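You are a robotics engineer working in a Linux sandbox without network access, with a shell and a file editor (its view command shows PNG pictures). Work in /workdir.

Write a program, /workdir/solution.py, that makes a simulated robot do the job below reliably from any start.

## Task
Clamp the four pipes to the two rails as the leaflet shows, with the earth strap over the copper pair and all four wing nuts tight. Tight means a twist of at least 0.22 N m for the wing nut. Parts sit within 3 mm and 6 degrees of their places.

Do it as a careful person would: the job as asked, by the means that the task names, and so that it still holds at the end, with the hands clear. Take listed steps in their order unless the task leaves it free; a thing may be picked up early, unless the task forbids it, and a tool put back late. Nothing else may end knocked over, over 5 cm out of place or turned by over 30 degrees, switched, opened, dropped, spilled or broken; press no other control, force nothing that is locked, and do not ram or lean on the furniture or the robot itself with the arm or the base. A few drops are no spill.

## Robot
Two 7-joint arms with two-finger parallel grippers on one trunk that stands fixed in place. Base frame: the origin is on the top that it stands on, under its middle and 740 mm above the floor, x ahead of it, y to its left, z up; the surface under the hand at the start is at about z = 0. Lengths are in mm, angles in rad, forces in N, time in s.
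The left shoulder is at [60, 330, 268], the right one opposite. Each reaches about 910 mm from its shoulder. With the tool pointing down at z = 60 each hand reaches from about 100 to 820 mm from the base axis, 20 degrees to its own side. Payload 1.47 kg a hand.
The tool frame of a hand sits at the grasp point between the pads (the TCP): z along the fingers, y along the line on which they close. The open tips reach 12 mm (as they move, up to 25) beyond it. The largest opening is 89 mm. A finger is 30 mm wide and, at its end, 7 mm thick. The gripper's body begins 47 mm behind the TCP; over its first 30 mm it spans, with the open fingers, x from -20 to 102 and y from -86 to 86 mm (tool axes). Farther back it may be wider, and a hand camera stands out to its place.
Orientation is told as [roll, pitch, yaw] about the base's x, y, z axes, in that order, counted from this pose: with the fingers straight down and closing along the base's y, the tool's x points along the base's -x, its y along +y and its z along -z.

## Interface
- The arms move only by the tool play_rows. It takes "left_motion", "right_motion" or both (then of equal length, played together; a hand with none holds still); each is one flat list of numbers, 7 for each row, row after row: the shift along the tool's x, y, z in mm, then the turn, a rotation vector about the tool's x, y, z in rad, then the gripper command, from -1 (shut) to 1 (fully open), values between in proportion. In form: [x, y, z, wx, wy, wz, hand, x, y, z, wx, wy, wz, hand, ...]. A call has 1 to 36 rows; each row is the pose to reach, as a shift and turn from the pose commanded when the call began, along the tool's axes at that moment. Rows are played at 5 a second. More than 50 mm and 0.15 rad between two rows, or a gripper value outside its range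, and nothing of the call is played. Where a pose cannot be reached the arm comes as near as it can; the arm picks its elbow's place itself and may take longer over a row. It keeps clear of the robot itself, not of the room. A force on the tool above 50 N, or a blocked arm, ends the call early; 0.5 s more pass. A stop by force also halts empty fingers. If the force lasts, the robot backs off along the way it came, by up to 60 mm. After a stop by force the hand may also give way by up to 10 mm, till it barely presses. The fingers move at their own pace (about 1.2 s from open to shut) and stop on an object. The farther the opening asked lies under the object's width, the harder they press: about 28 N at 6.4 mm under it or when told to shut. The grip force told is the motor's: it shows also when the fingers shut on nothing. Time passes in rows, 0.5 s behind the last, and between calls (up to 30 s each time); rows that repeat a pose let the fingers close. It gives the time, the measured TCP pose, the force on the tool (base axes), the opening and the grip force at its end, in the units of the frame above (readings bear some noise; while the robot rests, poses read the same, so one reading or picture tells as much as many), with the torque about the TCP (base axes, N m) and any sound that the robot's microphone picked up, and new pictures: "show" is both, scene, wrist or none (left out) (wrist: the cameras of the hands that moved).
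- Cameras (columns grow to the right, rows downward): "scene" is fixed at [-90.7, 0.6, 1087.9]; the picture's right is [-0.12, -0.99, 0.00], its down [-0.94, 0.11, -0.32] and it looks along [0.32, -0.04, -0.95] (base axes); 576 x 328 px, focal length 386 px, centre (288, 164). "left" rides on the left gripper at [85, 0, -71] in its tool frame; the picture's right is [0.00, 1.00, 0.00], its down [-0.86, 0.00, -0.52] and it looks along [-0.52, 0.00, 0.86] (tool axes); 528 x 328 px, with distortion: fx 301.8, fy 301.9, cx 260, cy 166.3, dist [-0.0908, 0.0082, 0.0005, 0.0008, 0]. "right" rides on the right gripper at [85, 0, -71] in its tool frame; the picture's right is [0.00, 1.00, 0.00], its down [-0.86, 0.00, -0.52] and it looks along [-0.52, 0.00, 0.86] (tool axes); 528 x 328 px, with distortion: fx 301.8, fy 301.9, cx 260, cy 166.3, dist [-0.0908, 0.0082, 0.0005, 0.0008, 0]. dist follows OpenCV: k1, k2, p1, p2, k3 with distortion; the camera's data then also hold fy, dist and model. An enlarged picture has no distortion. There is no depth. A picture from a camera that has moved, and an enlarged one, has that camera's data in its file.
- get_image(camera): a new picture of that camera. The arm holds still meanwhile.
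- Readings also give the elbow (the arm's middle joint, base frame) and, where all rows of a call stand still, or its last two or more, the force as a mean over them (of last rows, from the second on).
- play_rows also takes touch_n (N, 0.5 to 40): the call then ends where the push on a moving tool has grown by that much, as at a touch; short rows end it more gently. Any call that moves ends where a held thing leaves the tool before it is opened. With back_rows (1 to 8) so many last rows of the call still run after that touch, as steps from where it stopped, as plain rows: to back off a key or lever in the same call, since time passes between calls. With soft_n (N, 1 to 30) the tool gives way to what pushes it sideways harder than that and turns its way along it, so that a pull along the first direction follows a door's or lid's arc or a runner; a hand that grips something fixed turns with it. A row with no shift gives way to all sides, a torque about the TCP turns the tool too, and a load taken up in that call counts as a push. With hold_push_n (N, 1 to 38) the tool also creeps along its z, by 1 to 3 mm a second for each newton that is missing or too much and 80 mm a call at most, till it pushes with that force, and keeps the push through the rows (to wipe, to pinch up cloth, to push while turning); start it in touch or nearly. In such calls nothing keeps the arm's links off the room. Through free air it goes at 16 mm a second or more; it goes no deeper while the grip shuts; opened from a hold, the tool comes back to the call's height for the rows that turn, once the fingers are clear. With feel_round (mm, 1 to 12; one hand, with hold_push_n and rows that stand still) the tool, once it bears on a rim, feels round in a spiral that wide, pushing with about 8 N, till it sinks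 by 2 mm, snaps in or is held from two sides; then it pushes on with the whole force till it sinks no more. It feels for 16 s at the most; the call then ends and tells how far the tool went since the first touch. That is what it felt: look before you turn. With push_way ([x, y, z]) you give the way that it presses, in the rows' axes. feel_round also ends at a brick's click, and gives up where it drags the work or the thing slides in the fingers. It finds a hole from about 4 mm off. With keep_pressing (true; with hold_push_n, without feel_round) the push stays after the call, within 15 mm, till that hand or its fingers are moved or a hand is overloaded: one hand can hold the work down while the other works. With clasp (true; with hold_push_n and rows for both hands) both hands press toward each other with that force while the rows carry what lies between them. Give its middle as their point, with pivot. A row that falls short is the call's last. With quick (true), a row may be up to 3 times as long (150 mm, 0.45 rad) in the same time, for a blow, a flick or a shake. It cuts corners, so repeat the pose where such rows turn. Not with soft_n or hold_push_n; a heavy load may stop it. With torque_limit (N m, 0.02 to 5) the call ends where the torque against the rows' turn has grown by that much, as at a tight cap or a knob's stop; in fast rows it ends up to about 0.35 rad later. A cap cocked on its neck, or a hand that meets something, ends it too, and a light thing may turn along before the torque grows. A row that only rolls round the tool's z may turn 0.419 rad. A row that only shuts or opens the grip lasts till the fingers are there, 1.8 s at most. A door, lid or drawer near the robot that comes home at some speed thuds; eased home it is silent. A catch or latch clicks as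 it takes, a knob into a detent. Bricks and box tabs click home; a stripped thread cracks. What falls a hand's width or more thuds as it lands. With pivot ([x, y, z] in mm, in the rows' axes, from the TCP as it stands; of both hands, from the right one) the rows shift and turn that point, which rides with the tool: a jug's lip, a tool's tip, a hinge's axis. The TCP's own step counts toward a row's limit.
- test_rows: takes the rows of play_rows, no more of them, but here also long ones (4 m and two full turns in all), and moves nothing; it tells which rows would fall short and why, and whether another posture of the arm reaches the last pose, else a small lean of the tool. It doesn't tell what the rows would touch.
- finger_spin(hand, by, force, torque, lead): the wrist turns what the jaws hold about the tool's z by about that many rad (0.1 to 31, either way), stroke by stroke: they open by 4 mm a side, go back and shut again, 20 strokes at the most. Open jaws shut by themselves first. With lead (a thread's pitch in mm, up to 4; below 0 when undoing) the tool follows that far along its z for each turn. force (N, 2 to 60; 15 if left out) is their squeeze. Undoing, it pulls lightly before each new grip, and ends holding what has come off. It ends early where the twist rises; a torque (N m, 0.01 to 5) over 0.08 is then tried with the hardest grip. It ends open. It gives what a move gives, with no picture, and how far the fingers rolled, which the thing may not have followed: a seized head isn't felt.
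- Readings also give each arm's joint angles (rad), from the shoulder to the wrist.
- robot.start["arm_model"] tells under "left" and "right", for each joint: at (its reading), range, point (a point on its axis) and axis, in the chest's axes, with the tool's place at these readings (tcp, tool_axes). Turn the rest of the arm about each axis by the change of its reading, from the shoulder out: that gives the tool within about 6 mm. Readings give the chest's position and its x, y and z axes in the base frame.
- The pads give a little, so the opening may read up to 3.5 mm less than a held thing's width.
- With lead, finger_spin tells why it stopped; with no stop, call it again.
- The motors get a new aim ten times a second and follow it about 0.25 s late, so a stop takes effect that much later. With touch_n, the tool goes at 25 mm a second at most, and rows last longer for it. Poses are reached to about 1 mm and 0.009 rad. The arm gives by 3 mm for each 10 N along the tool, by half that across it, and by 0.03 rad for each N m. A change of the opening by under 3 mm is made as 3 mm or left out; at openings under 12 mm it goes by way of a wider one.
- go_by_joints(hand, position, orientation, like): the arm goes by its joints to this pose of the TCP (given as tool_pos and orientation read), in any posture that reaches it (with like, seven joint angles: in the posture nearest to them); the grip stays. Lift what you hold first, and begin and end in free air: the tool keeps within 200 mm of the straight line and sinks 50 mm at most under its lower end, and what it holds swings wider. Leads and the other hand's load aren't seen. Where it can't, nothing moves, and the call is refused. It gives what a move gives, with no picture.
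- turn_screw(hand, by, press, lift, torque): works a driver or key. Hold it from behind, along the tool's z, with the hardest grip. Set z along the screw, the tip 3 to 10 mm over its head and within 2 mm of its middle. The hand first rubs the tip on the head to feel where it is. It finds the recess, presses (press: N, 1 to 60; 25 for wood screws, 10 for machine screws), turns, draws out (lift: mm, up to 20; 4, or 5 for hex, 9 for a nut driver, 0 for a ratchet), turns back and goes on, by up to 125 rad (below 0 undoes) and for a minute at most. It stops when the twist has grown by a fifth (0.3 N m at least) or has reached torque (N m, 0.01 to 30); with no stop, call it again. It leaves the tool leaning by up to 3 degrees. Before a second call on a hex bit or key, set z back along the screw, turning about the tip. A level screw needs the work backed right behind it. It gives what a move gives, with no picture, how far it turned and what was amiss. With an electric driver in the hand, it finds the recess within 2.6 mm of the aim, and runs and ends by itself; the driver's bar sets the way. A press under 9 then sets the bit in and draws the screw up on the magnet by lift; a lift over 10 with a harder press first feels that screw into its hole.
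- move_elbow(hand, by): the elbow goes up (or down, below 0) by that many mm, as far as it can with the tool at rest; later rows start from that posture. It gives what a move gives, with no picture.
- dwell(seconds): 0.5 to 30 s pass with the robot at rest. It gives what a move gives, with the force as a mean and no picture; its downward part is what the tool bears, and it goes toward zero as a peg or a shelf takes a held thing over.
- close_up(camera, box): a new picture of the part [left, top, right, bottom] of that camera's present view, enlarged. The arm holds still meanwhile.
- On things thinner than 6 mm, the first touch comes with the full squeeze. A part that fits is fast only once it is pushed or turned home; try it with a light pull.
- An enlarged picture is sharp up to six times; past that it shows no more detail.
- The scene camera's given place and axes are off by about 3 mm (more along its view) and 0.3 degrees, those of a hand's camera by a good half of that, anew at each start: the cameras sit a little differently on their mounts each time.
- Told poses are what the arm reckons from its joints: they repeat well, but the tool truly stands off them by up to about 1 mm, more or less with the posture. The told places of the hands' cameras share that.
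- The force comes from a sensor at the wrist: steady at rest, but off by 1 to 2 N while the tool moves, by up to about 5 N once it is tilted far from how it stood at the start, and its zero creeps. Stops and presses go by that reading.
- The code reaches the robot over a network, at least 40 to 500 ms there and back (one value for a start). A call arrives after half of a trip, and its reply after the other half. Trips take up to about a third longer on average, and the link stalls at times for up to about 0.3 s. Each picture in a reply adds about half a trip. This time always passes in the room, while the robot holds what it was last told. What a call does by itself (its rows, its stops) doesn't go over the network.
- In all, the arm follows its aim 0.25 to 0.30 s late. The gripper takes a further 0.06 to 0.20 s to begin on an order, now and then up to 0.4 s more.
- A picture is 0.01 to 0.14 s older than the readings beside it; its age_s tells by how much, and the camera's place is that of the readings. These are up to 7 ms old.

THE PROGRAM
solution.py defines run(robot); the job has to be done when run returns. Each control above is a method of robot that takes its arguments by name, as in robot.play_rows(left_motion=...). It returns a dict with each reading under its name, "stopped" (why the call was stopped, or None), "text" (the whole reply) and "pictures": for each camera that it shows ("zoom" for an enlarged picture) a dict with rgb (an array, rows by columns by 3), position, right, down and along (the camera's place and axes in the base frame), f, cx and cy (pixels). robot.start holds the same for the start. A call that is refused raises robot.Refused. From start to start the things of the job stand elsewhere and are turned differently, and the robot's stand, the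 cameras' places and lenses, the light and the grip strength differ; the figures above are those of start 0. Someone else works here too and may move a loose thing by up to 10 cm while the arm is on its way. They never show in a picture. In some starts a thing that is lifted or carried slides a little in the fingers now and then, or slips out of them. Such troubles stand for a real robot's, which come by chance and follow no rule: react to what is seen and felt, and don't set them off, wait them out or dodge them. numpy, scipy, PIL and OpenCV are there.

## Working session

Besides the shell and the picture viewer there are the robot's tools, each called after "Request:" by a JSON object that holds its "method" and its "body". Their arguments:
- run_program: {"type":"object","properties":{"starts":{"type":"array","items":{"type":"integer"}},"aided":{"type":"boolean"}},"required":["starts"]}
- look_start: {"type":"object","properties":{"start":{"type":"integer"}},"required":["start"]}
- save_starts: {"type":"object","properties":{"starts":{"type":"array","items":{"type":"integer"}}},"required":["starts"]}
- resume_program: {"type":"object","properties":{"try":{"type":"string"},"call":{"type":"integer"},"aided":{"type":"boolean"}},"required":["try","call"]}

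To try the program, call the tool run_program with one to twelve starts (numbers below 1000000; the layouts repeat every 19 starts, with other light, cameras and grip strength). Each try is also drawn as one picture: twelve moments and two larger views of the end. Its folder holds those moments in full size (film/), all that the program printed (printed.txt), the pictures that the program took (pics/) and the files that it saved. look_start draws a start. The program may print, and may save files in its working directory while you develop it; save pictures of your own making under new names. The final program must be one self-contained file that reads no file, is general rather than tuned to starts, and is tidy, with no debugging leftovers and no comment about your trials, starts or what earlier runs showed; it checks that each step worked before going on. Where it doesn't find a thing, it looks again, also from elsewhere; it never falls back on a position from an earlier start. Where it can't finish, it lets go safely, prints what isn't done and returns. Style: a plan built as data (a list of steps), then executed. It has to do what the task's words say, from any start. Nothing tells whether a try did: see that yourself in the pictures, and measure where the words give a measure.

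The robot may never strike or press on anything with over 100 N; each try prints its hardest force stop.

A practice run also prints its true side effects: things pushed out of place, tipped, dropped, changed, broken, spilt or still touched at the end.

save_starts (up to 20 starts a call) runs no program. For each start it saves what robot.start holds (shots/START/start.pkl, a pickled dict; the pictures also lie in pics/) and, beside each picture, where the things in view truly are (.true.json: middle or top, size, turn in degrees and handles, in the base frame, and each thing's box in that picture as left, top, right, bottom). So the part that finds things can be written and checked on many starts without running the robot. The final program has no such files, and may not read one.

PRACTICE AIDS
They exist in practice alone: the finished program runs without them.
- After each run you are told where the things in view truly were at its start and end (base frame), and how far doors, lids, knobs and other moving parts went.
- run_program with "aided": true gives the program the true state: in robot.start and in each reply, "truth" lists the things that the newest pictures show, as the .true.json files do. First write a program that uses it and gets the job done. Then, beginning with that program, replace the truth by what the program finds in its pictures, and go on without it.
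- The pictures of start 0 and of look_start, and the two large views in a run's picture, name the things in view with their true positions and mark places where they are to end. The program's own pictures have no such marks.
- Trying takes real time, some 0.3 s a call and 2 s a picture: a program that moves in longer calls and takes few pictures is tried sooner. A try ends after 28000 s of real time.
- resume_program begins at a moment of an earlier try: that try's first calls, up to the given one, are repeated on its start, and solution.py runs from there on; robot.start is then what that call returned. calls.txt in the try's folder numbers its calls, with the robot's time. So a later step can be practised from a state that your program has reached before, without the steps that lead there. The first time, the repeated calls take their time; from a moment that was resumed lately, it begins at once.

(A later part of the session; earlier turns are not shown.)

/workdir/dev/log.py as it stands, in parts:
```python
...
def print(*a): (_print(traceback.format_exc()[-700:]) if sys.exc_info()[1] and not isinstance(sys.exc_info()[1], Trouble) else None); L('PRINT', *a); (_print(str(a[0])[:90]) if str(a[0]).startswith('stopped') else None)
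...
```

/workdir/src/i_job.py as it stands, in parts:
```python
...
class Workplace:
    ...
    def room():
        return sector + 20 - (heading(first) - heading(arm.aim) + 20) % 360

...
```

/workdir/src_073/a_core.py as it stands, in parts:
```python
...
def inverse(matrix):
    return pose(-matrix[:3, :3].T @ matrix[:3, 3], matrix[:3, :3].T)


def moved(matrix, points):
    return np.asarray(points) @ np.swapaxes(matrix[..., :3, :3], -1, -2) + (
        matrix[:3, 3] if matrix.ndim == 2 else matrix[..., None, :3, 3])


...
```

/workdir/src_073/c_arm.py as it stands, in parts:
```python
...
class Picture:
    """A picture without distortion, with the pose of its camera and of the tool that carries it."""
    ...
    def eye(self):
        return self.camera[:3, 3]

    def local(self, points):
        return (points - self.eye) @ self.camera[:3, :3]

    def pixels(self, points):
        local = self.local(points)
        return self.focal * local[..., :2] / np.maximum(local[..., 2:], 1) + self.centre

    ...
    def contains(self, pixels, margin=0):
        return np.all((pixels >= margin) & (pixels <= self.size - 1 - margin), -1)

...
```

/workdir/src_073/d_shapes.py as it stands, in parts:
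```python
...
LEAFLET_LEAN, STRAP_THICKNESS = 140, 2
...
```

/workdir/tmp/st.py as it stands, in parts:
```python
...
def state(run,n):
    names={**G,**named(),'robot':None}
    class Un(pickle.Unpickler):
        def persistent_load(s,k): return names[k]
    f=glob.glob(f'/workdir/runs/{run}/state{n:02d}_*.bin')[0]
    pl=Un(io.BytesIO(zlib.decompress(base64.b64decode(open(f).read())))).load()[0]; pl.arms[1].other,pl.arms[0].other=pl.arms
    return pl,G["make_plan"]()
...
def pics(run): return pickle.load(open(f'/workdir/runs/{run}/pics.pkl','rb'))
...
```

View /workdir/runs/074_start243/film.png

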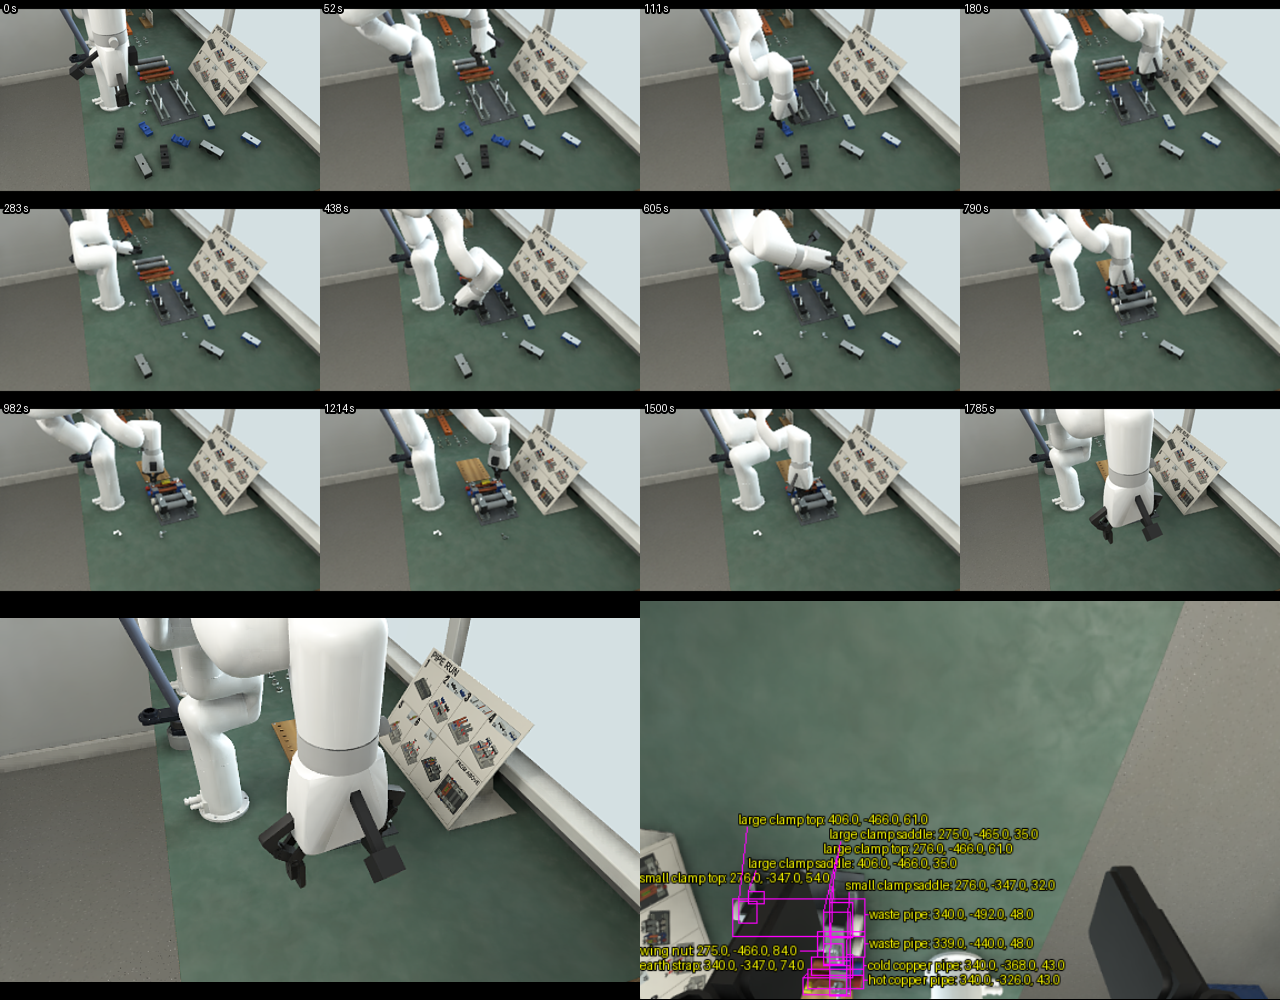

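```bash
cd /workdir; cp -r src src_074; cat src/b_kin.py src/f_find.py
```

```text
# ---------------------------------------------------------------------------------------------
# Kinematics
# ---------------------------------------------------------------------------------------------

WRIST_LENGTH = 247


def turned_over(joints):
    """The side to which the wrist is turned over in each posture, or 0."""
    return np.sign(joints[..., 4]) * (np.abs(joints[..., 4]) > 2.2)


class Chain:
    """Forward and inverse kinematics of one arm, for many postures at once."""

    def __init__(self, start, side):
        model = start['arm_model'][side]
        chest = pose(start['chest position'], np.array(start['chest axes'], float).T)
        self.at, self.limits = np.array(model['at']), np.array(model['range'])
        self.points = moved(chest, model['point'])
        self.axes = unit(np.array(model['axis']) @ chest[:3, :3].T)
        self.tool = chest @ pose(model['tcp'], Rotation.from_matrix(np.array(model['tool_axes']).T).as_matrix())
        self.skew = np.cross(np.eye(3)[None], self.axes[:, None])
        self.shoulder, self.clockwise = self.points[0], np.sign(self.axes[6] @ self.tool[:3, 2])

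    def forward(self, joints):
        """Tool poses, and a point and the axis of each joint."""
        count = len(joints)
        axes, offset = np.tile(np.eye(3), (count, 1, 1)), np.zeros((count, 3))
        points, directions = np.empty((count, 7, 3)), np.empty((count, 7, 3))
        for i, skew in enumerate(self.skew):
            points[:, i], directions[:, i] = axes @ self.points[i] + offset, axes @ self.axes[i]
            angle = (joints[:, i] - self.at[i])[:, None, None]
            axes = axes @ (np.eye(3) + np.sin(angle) * skew + (1 - np.cos(angle)) * (skew @ skew))
            offset = points[:, i] - axes @ self.points[i]
        tools = np.tile(np.eye(4), (count, 1, 1))
        tools[:, :3, :3], tools[:, :3, 3] = axes @ self.tool[:3, :3], axes @ self.tool[:3, 3] + offset
        return tools, points, directions

    def postures(self, goals, like=None):
        """Postures with the elbow up that reach the goals, and which of them do.

        Near the shoulder the wrist is turned over, so that the arm folds less; or it is as in the postures like.
        """
        goals = np.asarray(goals).reshape(-1, 4, 4)
        wrist = goals[:, :3, 3] - WRIST_LENGTH * goals[:, :3, 2] - self.shoulder
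        bearings = np.arctan2(wrist[:, 1], wrist[:, 0]) * np.sign(self.axes[0, 2])
        joints, reached = np.zeros((len(goals), 7)), np.zeros(len(goals), bool)
        for twist, over in ((0, 0), (1.3, 0), (-1.3, 0), (2.85, 1), (-2.85, -1)):
            left = ~reached & (np.linalg.norm(wrist, axis=1) < (240 if over and like is None else 780))
            left &= ((abs(twist) != 1.3) | (lean(goals) > 25)) & (like is None or turned_over(like) == over)
            if left.any():
                seed = (0.4 * over, -0.3, -0.6 * over, 2.6, twist, -0.8, 0) if over else (0, 0, 0, 2.0, twist, 1.1, 0)
                joints[left], found = self.solve(goals[left], seed + np.outer(bearings[left], np.eye(7)[0]))
                reached[left] = found & (turned_over(joints[left]) == over)
        return joints, reached

    def solve(self, goals, seeds):
        """Postures near the seeds that reach the goals, and which of them do."""
        goals, joints = np.asarray(goals), np.array(seeds, float)
        held = np.arange(len(joints)), np.where(turned_over(joints), 4, 2)
        for _ in range(30):
            tools, points, directions = self.forward(joints)
            twist = Rotation.from_matrix(goals[:, :3, :3] @ tools[:, :3, :3].transpose(0, 2, 1)).as_rotvec()
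            error = np.c_[(goals[:, :3, 3] - tools[:, :3, 3]) / 200, twist]
            if np.abs(error).max() < 1e-4:
                break
            jacobian = np.concatenate([np.cross(directions, tools[:, None, :3, 3] - points) / 200, directions], 2)
            jacobian[held] = 0
            square = jacobian.transpose(0, 2, 1) @ jacobian + 2e-3 * np.eye(6)
            step = (jacobian @ np.linalg.solve(square, error[..., None]))[..., 0]
            joints += step * np.minimum(1, 0.5 / (np.abs(step).max(1, keepdims=True) + 1e-9))
            joints[:, :6] = np.clip(joints[:, :6], self.limits[:6, 0], self.limits[:6, 1])
            joints[:, 6] = (joints[:, 6] + np.pi) % (2 * np.pi) - np.pi
        within = np.abs(joints[:, 6]) < self.limits[6, 1] - 0.05
        return joints, (np.linalg.norm(error, axis=1) < 3e-3) & within


# ---------------------------------------------------------------------------------------------
# Finding things
# ---------------------------------------------------------------------------------------------

MAT_HUE = -0.21, -0.08


def hues(picture):
    """For each pixel the logarithms of red over green, of blue over green, and of green."""
    red, green, blue = np.moveaxis(np.log(cv2.GaussianBlur(picture.rgb.astype(np.float32), (0, 0), 1) + 6), 2, 0)
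    return np.array([red - green, blue - green, green])


def colour_cast(pictures):
    """How far a camera shifts the hue of the mat, which is the greenest of the large things in these pictures."""
    samples = np.concatenate([hues(picture)[:2, ::4, ::4].reshape(2, -1).T for picture in pictures])
    ranked = samples[np.argsort(samples @ (0.6, 0.4))]
    hue = np.median(ranked[len(ranked) // 20:len(ranked) // 4], 0)
    return np.median(samples[np.abs(samples - hue).max(1) < 0.09], 0) - MAT_HUE


def colours(picture):
    """The paint that each pixel shows, and its brightness beside that of the mat around it."""
    if not hasattr(picture, 'paints'):
        warm, cool, green = hues(picture) - np.float32([*picture.cast, 0])[:, None, None]
        likely = (0.6 * warm + 0.4 * cool < -0.085) & (np.abs(warm + 0.22) < 0.15) & (np.abs(cool + 0.08) < 0.13)
        if likely.mean() > 0.05:
            warm, cool = warm - np.median(warm[likely]) + MAT_HUE[0], cool - np.median(cool[likely]) + MAT_HUE[1]
        near = cv2.GaussianBlur(cv2.resize(np.dstack([green * likely, likely]).astype(np.float32), None,
                                           fx=0.125, fy=0.125, interpolation=cv2.INTER_AREA), (0, 0), 4)
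        overall = np.median(green[likely] if likely.any() else green)
        picture.brightness = green - cv2.resize((near[..., 0] + 0.01 * overall) / (near[..., 1] + 0.01), picture.size)
        needed = np.interp(picture.brightness, (-0.45, -0.2, 0.2, 0.4, 0.6), (0.1, 0.075, 0.075, 0.11, 0.2))
        picture.paints = np.select(
            [(cool > 0.22) & (warm < -0.08), (warm > 0.65) & (cool > -0.24), (cool < -0.6) & (warm < 0.15),
             (warm > 0.08) & (cool < -0.2), -0.6 * warm - 0.4 * cool > needed, picture.brightness < -0.15],
            [BLUE, RED, YELLOW, COPPER, MAT, DARK], METAL).astype(np.uint8)
    return picture.paints


def grown(mask, pixels):
    size = 2 * int(round(abs(pixels))) + 1
    change = cv2.dilate if pixels > 0 else cv2.erode
    return change(mask.astype(np.uint8), cv2.getStructuringElement(cv2.MORPH_ELLIPSE, (size, size))) > 0


def edge_distances(picture):
    """For eight directions, the distance from each pixel to the nearest edge that faces that way."""
    if not hasattr(picture, 'distances'):
        xx, xy, yy = np.moveaxis(edge_tensor(picture), 2, 0)
        angle, size = 0.5 * np.arctan2(2 * xy, xx - yy), np.minimum(np.sqrt(xx + yy) / picture.grain, 300) * 100
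        edges = cv2.Canny((size * np.cos(angle)).astype(np.int16), (size * np.sin(angle)).astype(np.int16),
                          250, 450, L2gradient=True) > 0
        picture.distances = np.array([
            cv2.distanceTransform((~(edges & (np.abs(np.sin(angle - i * np.pi / 8)) < 0.36))).astype(np.uint8),
                                  cv2.DIST_L2, 3) for i in range(8)])
    return picture.distances


def templates(picture, shape, places, count):
    """So many outline points of the shape in each pose, and which way their edges face in the picture."""
    shown = shape.facing(moved(np.linalg.inv(places), picture.eye[None])[:, 0]) * shape.weights
    picks = np.array([np.searchsorted(row, (np.arange(count) + 0.5) / count * row[-1]) for row in np.cumsum(shown, 1)])
    points = moved(places, shape.points[picks])
    normals = image_normals(picture, points, shape.tangents[picks] @ places[:, :3, :3].transpose(0, 2, 1))
    return points, np.round(np.arctan2(normals[..., 1], normals[..., 0]) * 8 / np.pi).astype(int) % 8


def search(picture, shape, places, radius, count=2):
    """Slide the poses over the table by up to radius; the few that lie best on the picture's edges."""
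    places, maps = np.array(places), edge_distances(picture)
    points, sectors = templates(picture, shape, places, 70)
    middles = moved(places, shape.middle[None])[:, 0]
    scale = picture.focal / picture.local(middles)[:, 2].mean()
    step = max(1.0, shape.radius / 30, 1 / scale)
    offsets = np.array([(x, y, 0) for x, y in product(np.arange(-radius, radius + 0.01, step), repeat=2)])
    slides = picture.pixels(middles[:, None] + offsets) - picture.pixels(middles)[:, None]
    scores = np.zeros(slides.shape[:2])
    for i, outline_pixels in enumerate(picture.pixels(points)):
        u, v = np.clip(outline_pixels + slides[i, :, None] + 0.5, 0, picture.size - 1).astype(int).T
        scores[i] = np.maximum(0, 1 - maps[sectors[i, :, None], v, u] / (2.2 * step * scale)).mean(0)
    best = []
    for _ in range(count):
        i, j = np.unravel_index(scores.argmax(), scores.shape)
        best.append(shift(*offsets[j]) @ places[i])
        scores[np.einsum('nij,ij->n', places[:, :3, :3], places[i, :3, :3]) > 2.9] = -1
    return best


HEAP_REACH = 60


def search_heap(pictures, kind, spot, space):
    """Poses, in any turn and at any height around the spot, that lie best on the edges in several pictures."""
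    shape, spacing = kind.shape, np.clip(340 / kind.shape.radius, 3.5, 18)
    step = np.clip(shape.radius / 20, 1.7, 4)
    angles = list(product(np.arange(0, 360, 18 if kind not in PIPES else 360), 1.4 * spacing * np.arange(-3, 4),
                          np.arange(0, 180, spacing)))
    turns = np.array([pose(axes=axes) for axes in Rotation.from_euler('xyz', angles, degrees=True).as_matrix()])
    turns = turns @ shift(*-shape.middle)
    half, rim, thin = int(HEAP_REACH / step), int(1.3 * shape.radius / step), (shape.high - shape.low).min() / 2
    line = step * np.arange(-half - rim, half + rim + 1)
    grid = spot + np.dstack([*np.meshgrid(line, line, indexing='ij'), np.zeros((len(line),) * 2)])
    inner, stencils, found = grid[rim:-rim, rim:-rim], [], []
    for picture in pictures:
        points, sectors = templates(picture, shape, shift(*spot) @ turns, 42)
        cells = np.round((picture.at_height(picture.pixels(points), spot[2]) - spot)[..., :2] / step).astype(int)
        stencils.append(np.dstack([sectors, np.clip(cells, -rim, rim) + rim]).transpose(1, 2, 0))
    for level in range(12, 100, 20):
        scores = []
        for picture, stencil in zip(pictures, stencils):
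            pixels = picture.pixels(grid + (0, 0, level - spot[2]))
            gaps = np.array([sample(layer + 1, pixels) for layer in edge_distances(picture)]) - 1
            near = np.clip(6.5 - 6 * gaps * picture.local(spot)[2] / picture.focal / (1.7 * step), 0, 6) * (gaps >= 0)
            windows = np.lib.stride_tricks.sliding_window_view(near.astype(np.uint8), inner.shape[:2], (1, 2))
            scores.append(sum(windows[sector, i, j] for sector, i, j in stencil))
        for height in level + np.arange(-8, 9, 4):
            slants = [np.round((spot - p.eye)[:2] * (level - height) / (p.eye[2] - height) / step) for p in pictures]
            total = sum(np.roll(score, slant.astype(int), (1, 2)).astype(np.int16) for score, slant in zip(scores, slants))
            best = total.max(0) * (height > space.lowest(inner, 24) + thin - 6) * (
                height < space.ground(inner, 0.8 * shape.radius) + thin + 14)
            for i, j in np.argwhere((best == cv2.dilate(best.astype(np.int16), np.ones((7, 7)))) & (best > 0)):
                found.append((best[i, j], shift(*inner[i, j, :2], height) @ turns[total[:, i, j].argmax()]))
    return [place for _, place in sorted(found, key=lambda option: -option[0])]


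def likeness(picture, shape, place, others=()):
    """How well the colours inside and around the shape's outline agree with it, from 0 to 1."""
    paints, faces = colours(picture), shape.draw(picture, place)
    scale = picture.focal / picture.local(moved(place, shape.middle))[2]
    known = np.zeros(faces.shape, bool)
    for other in (fingers(picture), *others):
        known |= picture.cover(*other) >= 0
    inside = grown(faces >= 0, -max(1, 0.7 * scale)) & (picture.cover(*fingers(picture)) < 0)
    around = grown(faces >= 0, 2 + 4 * scale) & ~grown(faces >= 0, 2 + scale) & ~known
    if not inside.any():
        return 0.0
    credit = np.eye(8)
    credit[METAL, [DARK, MAT]], credit[DARK, [METAL, MAT]], credit[BLUE, DARK] = (0.5, 0.3), (0.6, 0.3), 0.3
    credit[OTHER, [DARK, METAL]], credit[YELLOW, MAT] = 1, 1
    normals, ray = shape.normals @ place[:3, :3].T, unit(moved(place, shape.middle) - picture.eye)
    mirrors_mat = (shape.paints == METAL) & (ray[2] - 2 * (normals @ ray) * normals[:, 2] < -0.1)
    credits = np.where(mirrors_mat[:, None], np.maximum(credit[METAL], 0.9 * np.isin(range(8), (MAT, DARK))),
                       credit[shape.paints])
    spill = np.isin(paints[around], shape.paints).sum() / (around.sum() + 20)
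    framed = picture.contains(picture.pixels(moved(place, shape.points)), 2).mean()
    return float(credits[faces[inside], paints[inside]].mean() * (1 - spill) * framed)


SURE, DOUBTFUL = 0.55, 0.3


@dataclass(eq=False)
class Sighting:
    kind: Kind
    place: np.ndarray
    quality: float
    perched: bool = False

    @property
    def middle(self):
        return moved(self.place, self.kind.shape.middle)

    def reaches(self, other, margin):
        """Whether it comes within the margin of the box around the other."""
        points, shape = moved(inverse(other.place) @ self.place, self.kind.shape.points), other.kind.shape
        return np.all((points > shape.low - margin) & (points < shape.high + margin), 1).any()

    def clashes(self, other):
        """Whether only one of the two sightings is to be believed."""
        margin = 8 if (self.quality > SURE) != (other.quality > SURE) else -4
        return np.linalg.norm(self.middle - other.middle) < 18 or self.reaches(other, margin) or other.reaches(self, margin)


def sight(picture, kind, spot, radius, rests, others=()):
    """The best match of a kind whose anchor lies near the spot, which is a point on the ground."""
    anchor = kind.shape.middle if kind.anchor is None else kind.anchor
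    found = []
    for index in rests:
        rest = kind.resting(index)
        rest = shift(*-moved(rest, anchor)[:2]) @ rest
        yaws = np.arange(0, 360, np.clip(200 / kind.shape.radius, 2, 8))
        if kind.anchor is None and abs(rest[2, 2]) > 0.99:
            yaws = yaws[yaws < 180]
        for start in search(picture, kind.shape, [shift(*spot) @ turn('z', yaw) @ rest for yaw in yaws], radius):
            place, borne = fit([picture], kind.shape, start, (5, 5, 0.3, 0.3, 0.3, 5), 2.0, others=others)
            found.append(Sighting(kind, place, borne * likeness(picture, kind.shape, place, others)))
    return max(found, key=lambda sighting: sighting.quality)


def sight_perched(pictures, kind, spot, room):
    """The best match of a kind that lies anyhow on or between other things, from pictures taken from several sides."""
    shape, space, others = kind.shape, room.space(), pictures[0].shown(room.things())

    def refit(place):
        for _ in range(2):
            place, borne = fit(pictures, shape, place, (3, 3, 3, 12, 12, 12), 3, others=others)
        alike = np.mean([likeness(picture, shape, place, others) for picture in pictures])
        return Sighting(kind, place, borne * min(1, alike / 0.6) * (space.sunk(shape, place) < 0.25), perched=True)
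    starts = [start for start in search_heap(pictures, kind, spot, space) if space.sunk(shape, start) < 0.4]
    best = max(map(refit, starts[:16] or [shift(*spot)]), key=lambda sighting: sighting.quality)
    tipped = [best.place @ shift(*shape.middle) @ turn(axis, angle / shape.radius) @ shift(*-shape.middle)
              for axis, angle in product('xyz', (-450, 450))]
    return max([best, *map(refit, tipped)], key=lambda sighting: sighting.quality)


def patches(picture, paint, others):
    """Pixel and area (mm2) of each patch of that paint which lies free and isn't one of the other things."""
    paints = colours(picture)
    known, mask = np.zeros(paints.shape, bool), paints == paint
    for shape, place in others:
        covered = picture.cover(shape, place) >= 0
        known |= covered
        if paint in shape.paints or (paint in (DARK, METAL) and shape is not RACK):
            mask &= ~grown(covered, 1)
    mask = grown(grown(mask, -1), 1)
    count, labels, boxes, middles = cv2.connectedComponentsWithStats(mask.astype(np.uint8))
    for i in range(1, count):
        ray = picture.rays(middles[i])
        if ray[2] > -0.3 or boxes[i, 4] < 12:
            continue
        size = (12 - picture.eye[2]) / ray[2] / picture.focal
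        around = grown(labels == i, 12 / size) & ~grown(labels == i, 4 / size)
        if ((paints == MAT) | known)[around].mean() > 0.3:
            yield middles[i], boxes[i, 4] * size ** 2 / -ray[2]


class TopView:
    """What the pictures show of the table, as seen from straight above."""
    CELL, CORNER, CELLS = 4, np.array([-120, -1100]), (225, 550)

    def __init__(self, pictures, known=()):
        self.shares, self.brightness = np.zeros((*self.CELLS, 8), np.float32), np.zeros(self.CELLS, np.float32)
        self.bare = np.zeros(self.CELLS, bool)
        for picture in pictures:
            self.add(picture, known)

    def add(self, picture, known):
        rows, columns = np.indices(self.CELLS)
        points = np.dstack([rows * self.CELL + self.CORNER[0], columns * self.CELL + self.CORNER[1], 0 * rows])
        pixels = np.round(picture.pixels(points)).astype(int)
        seen = picture.contains(pixels) & (picture.local(points)[..., 2] > 0)
        u, v = pixels[seen].T
        weight = unit(picture.eye - points[seen])[:, 2] ** 12
        self.shares[rows[seen], columns[seen], colours(picture)[v, u]] += weight
        self.brightness[seen] += weight * picture.brightness[v, u]
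        covered = sum((picture.cover(*thing) >= 0 for thing in picture.shown(known)), colours(picture) == MAT)
        self.bare[seen] |= covered[v, u]
        picture.forget()

    def clutter(self, tallest):
        """Heights to reckon with where the mat didn't show: the wider a patch, the taller the thing may be."""
        strange = grown(grown(grown((self.shares.sum(2) > 0) & ~self.bare, -1), 4), -3)
        strange[:(130 - self.CORNER[0]) // self.CELL] = False
        depth = cv2.distanceTransform(strange.astype(np.uint8), cv2.DIST_L2, 3) * self.CELL
        return np.minimum(tallest, 20 + 3 * depth) * strange

    def match(self, pattern, yaws):
        """The pose at which a pattern scores most; its entries are (layer, xs, ys, weight) of rectangles."""
        total = self.shares.sum(2) + 1e-6
        layers = {'mat': self.bare, 'wood': self.shares[..., COPPER] / total, 'bright': self.brightness / total,
                  'grey': (self.shares[..., DARK] + self.shares[..., METAL]) / total, 'red': self.shares[..., RED] / total}
        best = -np.inf, None
        for yaw in yaws:
            kernels = {name: np.zeros((121, 121), np.float32) for name, *_ in pattern}
            for name, xs, ys, weight in pattern:
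                corners = moved(turn('z', yaw), rectangle(xs, ys, 0))[:, 1::-1] / self.CELL + 60
                patch = cv2.fillPoly(np.zeros((121, 121), np.float32), [np.round(corners).astype(np.int32)], 1)
                kernels[name] += patch * weight / patch.sum()
            score = sum(cv2.filter2D(layers[name].astype(np.float32), -1, kernel, borderType=cv2.BORDER_CONSTANT)
                        for name, kernel in kernels.items())
            cell = np.array(np.unravel_index(score.argmax(), score.shape))
            if score.max() > best[0]:
                best = score.max(), shift(*(cell * self.CELL + self.CORNER)) @ turn('z', yaw)
        return best[1]


def surround(half_x, half_y, weight):
    return [('mat', xs, ys, weight / 4) for xs, ys in (
        ((half_x + 4, half_x + 20), span(half_y)), ((-half_x - 20, -half_x - 4), span(half_y)),
        (span(half_x), (half_y + 4, half_y + 20)), (span(half_x), (-half_y - 20, -half_y - 4)))]


PLATE_PATTERN = [('grey', span(92), span(146), 1), ('mat', span(92), span(146), -1), *surround(95, 150, 1),
                 ('bright', span(35), span(130), -1), *(('bright', span(16, x), span(125), 0.5) for x in RAILS)]
RACK_PATTERN = [('wood', span(73), span(116), 1.5), ('mat', span(73), span(116), -2), *surround(75, 118, 3),
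                *(('red', span(20, x), span(116), 15) for x in span(95))]
LEAFLET_PATTERN = [('mat', (4, 50), span(205), -1), ('bright', (4, 50), span(205), 1), ('grey', (4, 50), span(205), 0.5),
                   ('mat', (-25, -4), span(205), 1), ('mat', (0, 30), (216, 236), 0.4), ('mat', (0, 30), (-236, -216), 0.4)]
FIXTURES = [(RACK, RACK_PATTERN, range(-90, 90, 5), 0.25), (LEAFLET_FRONT, LEAFLET_PATTERN, range(-45, 45, 3), 0.35),
            (PLATE, PLATE_PATTERN, range(-90, 90, 5), 0.55)]


def find_fixture(pictures, shape, guess):
    """Refine the rough pose of a big thing that stands on the table."""
    pictures = sorted(pictures, key=lambda picture: -outline(picture, shape, guess)[2].sum())[:4]
    starts = search(pictures[0], shape, [guess @ turn('z', yaw) for yaw in np.arange(-6, 6.1, 1.5)], 20, 1)
    return max((fit(pictures, shape, start, (20, 20, 0.1, 0.01, 0.01, 10), 8) for start in (guess, *starts)),
               key=lambda result: result[1])


def spot_parts(picture, kinds, others, every_rest=False):
    """Sightings of these kinds, at most one for each patch of colour."""
    found = []
    for paint in (YELLOW, RED, METAL, BLUE, DARK, COPPER):
        tried = [kind for kind in kinds if paint == kind.patch[0] or (every_rest and paint in kind.shape.paints)]
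        for pixel, area in patches(picture, paint, others) if tried else ():
            if any(picture.cover(s.kind.shape, s.place)[int(pixel[1]), int(pixel[0])] >= 0
                   for s in found if s.quality > SURE):
                continue
            options = []
            for kind in tried:
                usual = paint == kind.patch[0] and kind.patch[1] < area < kind.patch[2]
                if usual or (every_rest and kind.patch[1] / 3 < area < kind.patch[2] * 1.5):
                    spot = picture.at_height(pixel, 0.7 * kind.shape.high[2] + 4 * (kind is WASTE_PIPE))
                    rests = range(len(kind.rests)) if every_rest else (0,)
                    options.append(sight(picture, kind, (*spot[:2], kind.ground), 14, rests, others))
            found += sorted(options, key=lambda sighting: -sighting.quality)[:1]
    return found


def vanished(picture, part):
    """Whether the picture shows the bare mat where the part was, and round about."""
    if not picture.contains(picture.pixels(part.middle), 10):
        return False
    drawn = part.kind.shape.draw(picture, part.place) >= 0
    around = grown(drawn, 8 * picture.focal / picture.local(part.middle)[2])
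    return drawn.any() and (colours(picture)[around] != MAT).sum() < 0.2 * drawn.sum()


def settled(kind, place):
    """The pose in which a part comes to rest on the table when it is let go in this one."""
    rests = [kind.resting(index) @ turn('z', twin) for index in range(len(kind.rests)) for twin in (0, 180)]
    rest = max(rests, key=lambda rest: rest[2, :3] @ place[2, :3])
    spin = place[:3, :3] @ rest[:3, :3].T
    yaw = np.degrees(np.arctan2(spin[1, 0] - spin[0, 1], spin[0, 0] + spin[1, 1]))
    return shift(*moved(place, kind.shape.middle)[:2]) @ turn('z', yaw) @ rest
```

```bash
cd /workdir/tmp; cat > lf.py <<'E'
from st import *
import glob
ims=[]
for run in sorted(glob.glob('/workdir/runs/074_*'))+sorted(glob.glob('/workdir/runs/073_*'))[:8]:
    run=run.split('/')[-1]
    try: place,_=state(run,0)
    except Exception as e: print(run,e); continue
    lf=place.room.fixtures[-2][1]
    front=moved(lf,np.array([(LEAFLET_LEAN,210,265),(LEAFLET_LEAN,-210,265),(0,-210,0),(0,210,0)]))
    quad=np.array([front[3]+(front[2]-front[3])*u+(front[0]-front[3])*v for u,v in((0.74,0.5),(1,0.5),(1,0),(0.74,0))])
    best=None
    for p in pics(run):
        pic=Picture(p['pic'],p['opening'],p['mount']); px=pic.pixels(quad)
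        if pic.contains(px,-5).all() and (pic.local(quad)[:,2]>50).all() and moved(inverse(lf),pic.eye)[0]<0.5*pic.eye[2]:
            a=abs(cv2.contourArea(px.astype(np.float32)))
            if not best or a>best[0]: best=a,pic,px
    if best:
        H=cv2.getPerspectiveTransform(best[2].astype(np.float32),np.float32([(0,0),(220,0),(220,300),(0,300)]))
        im=cv2.warpPerspective(best[1].rgb,H,(220,300))[:,:,::-1].copy(); cv2.putText(im,'L%d'%(int(run[9:])%19),(2,18),0,0.7,(0,255,255),2); ims.append(im)
while len(ims)%7: ims.append(ims[0]*0)
cv2.imwrite('a.png',np.vstack([np.hstack(ims[i:i+7]) for i in range(0,len(ims),7)]))
E
python3 lf.py
```

```text
(no output)
```

View /workdir/tmp/a.png

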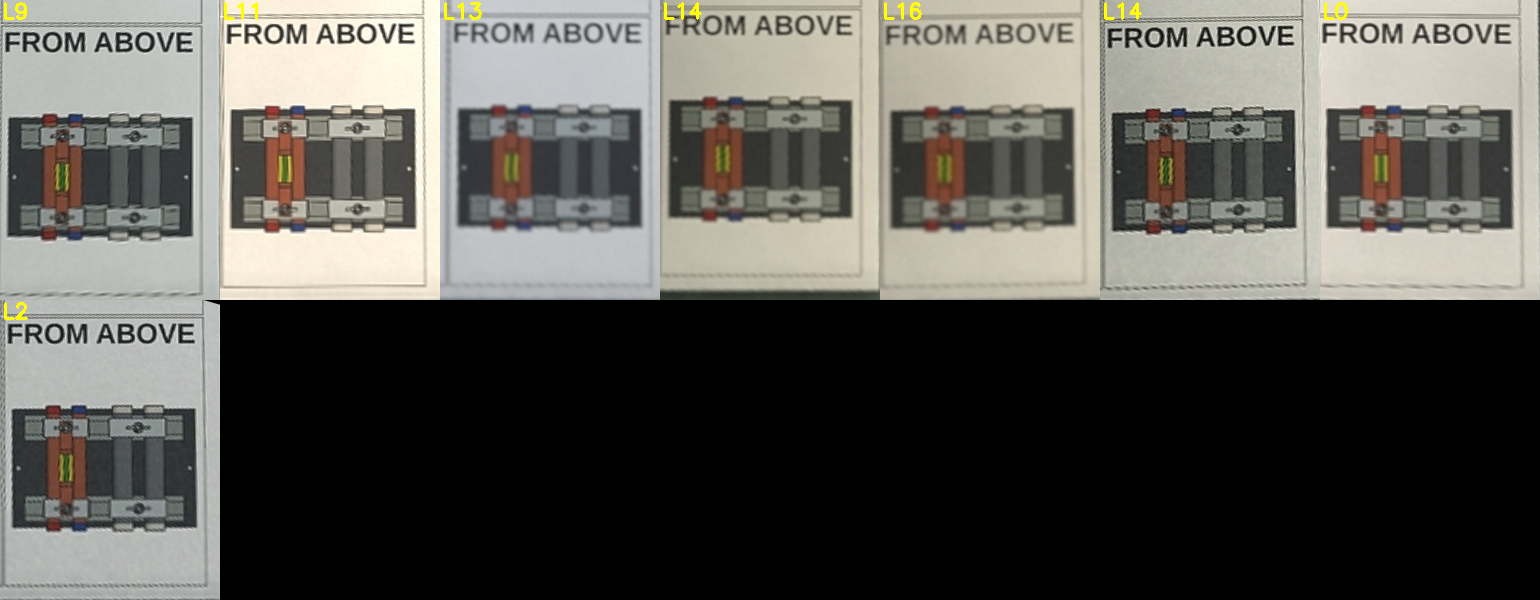

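```bash
cd /workdir; cat src/g_room.py
```

```text
# ---------------------------------------------------------------------------------------------
# The room, and the ways of an arm through it
# ---------------------------------------------------------------------------------------------

TALLEST, NEAR_EDGE, TABLE_DEPTH, LINK_RADIUS = 280, 10, 735, 52


def lattice(xs, ys, zs, step):
    """Points that fill a box."""
    lines = [np.linspace(low, high, int(np.ceil(abs(high - low) / step)) + 1) for low, high in (xs, ys, zs)]
    return np.stack(np.meshgrid(*lines), -1).reshape(-1, 3)


@lru_cache(32)
def finger_points(opening, shut):
    """Points of the space that the fingers sweep as they shut from one opening to another."""
    tip, face = max(tip_length(opening), tip_length(shut)), opening / 2
    points = np.r_[lattice(span(15.5), (shut / 2, face + 7), (tip, tip), 3.5),
                   lattice(span(15.5), (face, face + 7), (tip - 30, tip - 10), 10),
                   lattice(span(8), (face + 10.5, face + 14), (tip - 10, tip - 10), 4),
                   lattice(span(14), (face + 8, face + 17), (tip - 42, tip - 42), 5)]
    return np.r_[points, points * (1, -1, 1)]


@lru_cache(32)
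def body_points(opening):
    """Points on the gripper's links, its body and its camera."""
    return np.r_[lattice(span(6), span(53 + 0.36 * opening), (-47, -47), 7),
                 lattice((-20, 26), span(52), (-47, -47), 12), lattice(span(36), span(52), (-150, -100), 25),
                 lattice((69, 102), span(15), (-98, -67), 16), lattice((-55, -32), span(25), (-118, -82), 25)]


def hand_gaps(chain, tools, opening):
    """How far the hand stays from the room that the robot keeps free around its columns."""
    balls = np.array([(80, 0, -89, 97), *((0, side * opening / 2, tip_length(opening) - 18, 126) for side in (1, -1)),
                      *((0, side * (45 + 0.3 * opening), -60, 91) for side in (1, -1))])
    (x, y, z), (ahead, aside, _) = np.moveaxis(moved(tools, balls[:, :3]), -1, 0), chain.shoulder
    return (np.linalg.norm([x - ahead, np.abs(y) - abs(aside), np.minimum(0, z - 110)], axis=0) - balls[:, 3]).min(-1)


def self_gaps(chain, joints, opening):
    """The same for the hand and the wrist together."""
    (tools, points, _), (ahead, aside, _) = chain.forward(joints), chain.shoulder
    own = np.linalg.norm(moved(tools, [(0, 0, -WRIST_LENGTH)])[:, 0, :2] - (ahead, aside), axis=1) - 155
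    other = np.linalg.norm(points[:, 5, :2] - (ahead, -aside), axis=1) - 193
    return np.min([hand_gaps(chain, tools, opening), own, other], 0)


def upper_arm_gaps(chain, joints, points):
    """How far points stay from the upper arm, which juts out sideways at the shoulder."""
    _, pivots, axes = chain.forward(joints)
    along, aside, radii = np.array([(0, 0, 0.3, 0.6, 1), (0, 75, 65, 0, 0), (65, 65, 60, 55, 75)])[..., None]
    balls = chain.shoulder + along * (pivots[:, 3:4] - chain.shoulder) + aside * axes[:, 1:2]
    return (np.linalg.norm(points[:, None] - balls[:, :, None], axis=-1) - radii).min((1, 2))


class Room:
    """What stands on the table: fixtures, loose parts, mounted parts, and clutter of unknown kind."""
    CELL, CORNER, CELLS = TopView.CELL / 2, TopView.CORNER, tuple(2 * n for n in TopView.CELLS)

    def __init__(self, shoulders):
        self.fixtures = [(MAST, shift()), *((COLUMN, shift(x, y)) for x, y, _ in shoulders)]
        self.loose, self.mounted = [], []
        self.clutter = np.full(TopView.CELLS, TALLEST)
        self.key = self.last_space = None

    @property
    def plate(self):
        return self.fixtures[-1][1]

    def clear_around(self, part):
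        """Forget the clutter and the doubtful sightings at a part: they may have been the part itself."""
        self.loose = [other for other in self.loose if other.quality > SURE or not other.reaches(part, 30)]
        cells = (moved(part.place, part.kind.shape.corners)[:, :2] - self.CORNER) / TopView.CELL
        covered = cv2.fillPoly(np.zeros(TopView.CELLS, np.uint8), [cv2.convexHull(cells[:, ::-1].astype(np.int32))], 1)
        self.clutter = self.clutter * ~grown(covered, 30 / TopView.CELL)

    def things(self, without=None):
        return self.fixtures + [(p.kind.shape, p.place) for p in self.loose + self.mounted if p is not without]

    def space(self, without=None):
        key = [(shape, place.tobytes()) for shape, place in self.things(without)], self.clutter.sum()
        if key != self.key:
            self.key, self.last_space = key, Space(self.heights(without))
        return self.last_space

    def heights(self, without):
        faces, canvas = [], np.zeros(self.CELLS, np.float32)
        for shape, place in self.things(without):
            corners = moved(place, shape.corners)
            cells = np.round((corners[:, :2] - self.CORNER)[:, ::-1] / self.CELL * 8).astype(np.int32)
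            tops = np.maximum.reduceat(corners[:, 2], shape.cuts[:-1])
            faces += [(float(tops[i]), cells[shape.cuts[i]:shape.cuts[i + 1]])
                      for i in np.flatnonzero(shape.normals @ place[2, :3] > 0.01)]
        for top, cells in sorted(faces, key=lambda face: face[0]):
            cv2.fillPoly(canvas, [cells], top, shift=3)
        canvas[int((TABLE_DEPTH - self.CORNER[0]) / self.CELL):] = 1000
        return np.maximum(canvas, np.kron(self.clutter, np.ones((2, 2))).astype(np.float32))


class Space:
    """Tells how far points and arms stay above the things in the room."""

    def __init__(self, heights):
        self.layers = {0: heights}

    def ground(self, points, margin=0):
        """The greatest height within the margin around each point."""
        cells = int(round(margin / Room.CELL))
        if cells not in self.layers:
            disc = cv2.getStructuringElement(cv2.MORPH_ELLIPSE, (2 * cells + 1,) * 2)
            self.layers[cells] = cv2.dilate(self.layers[0], disc)
        index = np.clip(np.round((points[..., :2] - Room.CORNER) / Room.CELL).astype(int), 0, np.array(Room.CELLS) - 1)
        return self.layers[cells][index[..., 0], index[..., 1]]

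    def lowest(self, points, margin):
        return np.min([self.ground(points + offset) for offset in lattice(span(margin), span(margin), (0, 0), 8)], 0)

    def sunk(self, shape, place):
        """The share of a shape that would lie in or under other things."""
        points = moved(place, shape.points)
        return (points[:, 2] < self.ground(points) - 2).mean()

    def headroom(self, tools, points, margin):
        points = moved(np.asarray(tools), points)
        return (points[..., 2] - self.ground(points, margin)).min(-1)

    def fits_hand(self, tools, opening, margin, headroom, load=None):
        fits = self.headroom(tools, finger_points(opening, opening), margin) > headroom
        if load is not None:
            fits &= self.headroom(tools, moved(load.place, load.kind.shape.points[::3]), margin) > headroom
        return fits & (self.headroom(tools, body_points(opening), max(margin, 6)) > max(headroom, 3))

    def fits_links(self, chain, joints):
        """Whether the flange, the two ends of the wrist and the forearm, which may pass its own shoulder, stay clear."""
        tools, points, axes = chain.forward(joints)
        elbow, wrist, across = points[:, 3:4], points[:, 5:6], 20 * axes[:, 5:6]
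        centres = np.concatenate([moved(tools, [(0, 0, -190), (0, 0, -WRIST_LENGTH)]), wrist - across, wrist + across,
                                  (elbow + 2 * wrist) / 3], 1)
        clear = centres[..., 2] - self.ground(centres, LINK_RADIUS) > (45, 60, 100, 100, 70)
        clear[:, -1] |= (np.linalg.norm((centres[:, -1] - chain.shoulder)[:, :2], axis=1) < 110) & (centres[:, -1, 2] > 360)
        return clear.all(1)

    def reach(self, arm, tools, opening, margin, headroom, like=None):
        """Postures for these tool poses, and which of them the arm can take without touching anything."""
        tools = np.asarray(tools).reshape(-1, 4, 4)
        joints, able = np.zeros((len(tools), 7)), self.fits_hand(tools, opening, margin, headroom)
        if able.any():
            joints[able], reached = arm.chain.postures(tools[able], None if like is None else like[able])
            able[able] = (reached & self.fits_links(arm.chain, joints[able])
                          & (self_gaps(arm.chain, joints[able], opening) > -3))
        return joints, able

    def in_sight(self, eyes, target):
        rays = np.asarray(eyes) - target
        points = target + unit(rays)[:, None] * np.linspace(40, np.linalg.norm(rays, axis=1), 40).T[..., None]
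        return (points[..., 2] > self.ground(points, 8)).all(1)


def home(joints):
    """A posture with the hand high up; if the wrist is turned over, one from which it can be turned back."""
    side = turned_over(joints)
    middle = (-0.3, 0, 2.3, 2.85 * side, 0.45) if side else (0.05, 0, 1.7, 0, 1.39)
    return np.array([np.clip(joints[0], -2, 1.1), *middle, joints[6]])


def climb(arm, tool, joints, level):
    """Postures above a pose, up to that level; near a column in short steps, which give way to it."""
    height, (ahead, aside, _) = level - tool[2, 3], arm.chain.shoulder
    if height < 15:
        return []
    count = 1 + int(height / 100) * int(hand_gaps(arm.chain, tool, arm.opening) < 30)
    outward = unit((tool[:3, 3] - (ahead, np.copysign(aside, tool[1, 3]), 0)) * (1, 1, 0))
    steps = np.array([raised(tool, height * (i + 1) / count) for i in range(count)])
    steps[:, :3, 3] += np.outer(np.maximum(0, 4 - hand_gaps(arm.chain, steps, arm.opening)), outward)
    postures, reached = arm.chain.solve(steps, [joints] * count)
    return list(postures[reached])


def routes(arm, goal, posture):
    """Lists of postures that lead to the goal: ever higher ones, also ahead of the mast or by the home circle."""
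    ends, both = (arm.aim, goal), (arm.joints, posture)
    flips = [home(joints) for joints in both if turned_over(joints) and turned_over(arm.joints) != turned_over(posture)]
    for level in (0, 80, 120, 170, 230, 300, 360):
        rises, falls = climb(arm, arm.aim, arm.joints, level), climb(arm, goal, posture, level)[::-1]
        yield [*rises, *flips, *falls, posture]
        if level > 150 and min(end[0, 3] for end in ends) < 170:
            porches = [downward((max(190, end[0, 3]), end[1, 3], max(level, end[2, 3])), heading(end)) for end in ends]
            (out, back), reached = arm.chain.solve(porches, ([arm.joints, *rises][-1], [*falls, posture][0]))
            yield [*rises, *[out] * int(reached[0]), *flips, *[back] * int(reached[1]), *falls, posture]
        if level > 150 or flips:
            yield [*rises, *map(home, both), *falls, posture]


def legs(chain, start, end):
    """The move split until each leg keeps near to its straight line, and postures all along it."""
    between_ends = np.linspace(start, end, int(np.abs(end - start).max() / 0.03) + 3)
    points = chain.forward(between_ends)[0][:, :3, 3]
    sink = min(points[0, 2], points[-1, 2]) - points[:, 2].min()
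    if sink > 35 or np.linalg.norm(points - np.linspace(points[0], points[-1], len(points)), axis=1).max() > 160:
        middle = (start + end) / 2
        return legs(chain, start, middle)[0] + legs(chain, middle, end)[0], between_ends
    return [end], between_ends


def follow(arm, stops, goal):
    """Go from posture to posture; tells whether the robot found its way.

    It finds odd postures only from near by, so the way to them, and any way it has refused, is cut into short legs.
    """
    for count, stop in enumerate(stops, 1):
        origin, start, end = arm.aim, arm.joints, goal if count == len(stops) else arm.chain.forward(stop[None])[0][0]
        short = np.linspace(start, stop, int(np.linalg.norm(stop - start) / 0.7) + 2)[1:]
        if (len(short) == 1 or max(abs(start[4]), abs(stop[4])) < 1) and arm.jump(end, stop):
            continue
        if arm.aim is not origin or len(short) == 1:
            return False
        refusals = 0
        for tool, joints in zip([*arm.chain.forward(short)[0][:-1], end], short):
            origin = arm.aim
            refusals = 0 if arm.jump(tool, joints) else refusals + 1 + (arm.aim is not origin or tool is end)
            if refusals > 1:
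                return False
    return True


def travel(arm, space, goal, posture):
    """Take the arm through free air to the goal, by a roomy way if there is one; tells whether it got there."""
    def clearance(joints):
        tools, opening = arm.chain.forward(joints)[0], round(arm.opening)
        from_ends = np.minimum(*(np.linalg.norm(tools[:, :3, 3] - end[:3, 3], axis=1) for end in (arm.aim, goal)))
        grades = sum(space.fits_hand(tools, opening, *room, arm.load).astype(int) for room in ((4, 5), (8, 12), (16, 28)))
        grades = np.where((from_ends < 50) & (grades > 0), 3, grades) * space.fits_links(arm.chain, joints)
        gaps = hand_gaps(arm.chain, tools, opening)
        grades *= gaps > min(-2, gaps[0], gaps[-1]) - 4
        if arm.load:
            points = moved(tools @ arm.load.place, arm.load.kind.shape.points[::5])
            grades *= np.minimum(upper_arm_gaps(arm.chain, joints, points),
                                 upper_arm_gaps(arm.other.chain, arm.other.joints[None], points)) > 12
        return np.where(from_ends < 12, 3, grades).min()

    def ways():
        narrow = []
        for route in routes(arm, goal, posture):
            pieces = [legs(arm.chain, a, b) for a, b in zip([arm.joints, *route], route)]
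            grade = clearance(np.concatenate([piece[1] for piece in pieces]))
            stops = np.array([stop for piece in pieces for stop in piece[0]])
            if grade == 3:
                yield stops
            elif grade:
                narrow.append((grade, stops))
        yield from (stops for _, stops in sorted(narrow, key=lambda way: -way[0]))

    for _ in range(4):
        origin = arm.aim
        for stops in ways():
            if follow(arm, stops, goal):
                return True
            if arm.aim is not origin:
                break
        if arm.aim is origin and not slip_out(arm, space):
            break
    return False


def slip_out(arm, space):
    """Feel the way up and outward from a cramped pose; tells whether the hand moved."""
    opening, origin, joints = round(arm.opening), arm.aim, arm.joints[None]
    if (space.fits_hand(origin, opening, 16, 28, arm.load) and space.fits_links(arm.chain, joints)[0]
            and self_gaps(arm.chain, joints, opening)[0] > 40):
        return False
    offsets = [(x, y, z) for x, y, z in product((0, 60, -60), (0, 60, -60), (30, 80))
               if x >= min(0, NEAR_EDGE - origin[0, 3])]
    paths = np.array([[shift(*np.multiply(offset, i / 8)) @ origin for i in range(1, 9)] for offset in offsets])
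    ends, reached = arm.chain.solve(paths[:, -1], joints.repeat(len(paths), 0))
    rooms = sum(weight * space.fits_hand(paths, opening, *room, arm.load).sum(1)
                for weight, room in ((5, (0, 0)), (2, (4, 5)), (1, (16, 28))))
    rooms = rooms + np.minimum(60, self_gaps(arm.chain, ends, opening)) / 5 - 10 * ~reached
    rooms += 15 * space.fits_links(arm.chain, ends)
    for path in paths[np.argsort(-rooms, kind='stable')[:6]]:
        if arm.can(list(path)):
            arm.play(list(path), touch_n=4)
            break
    return distance(arm.aim, origin) > 10
```

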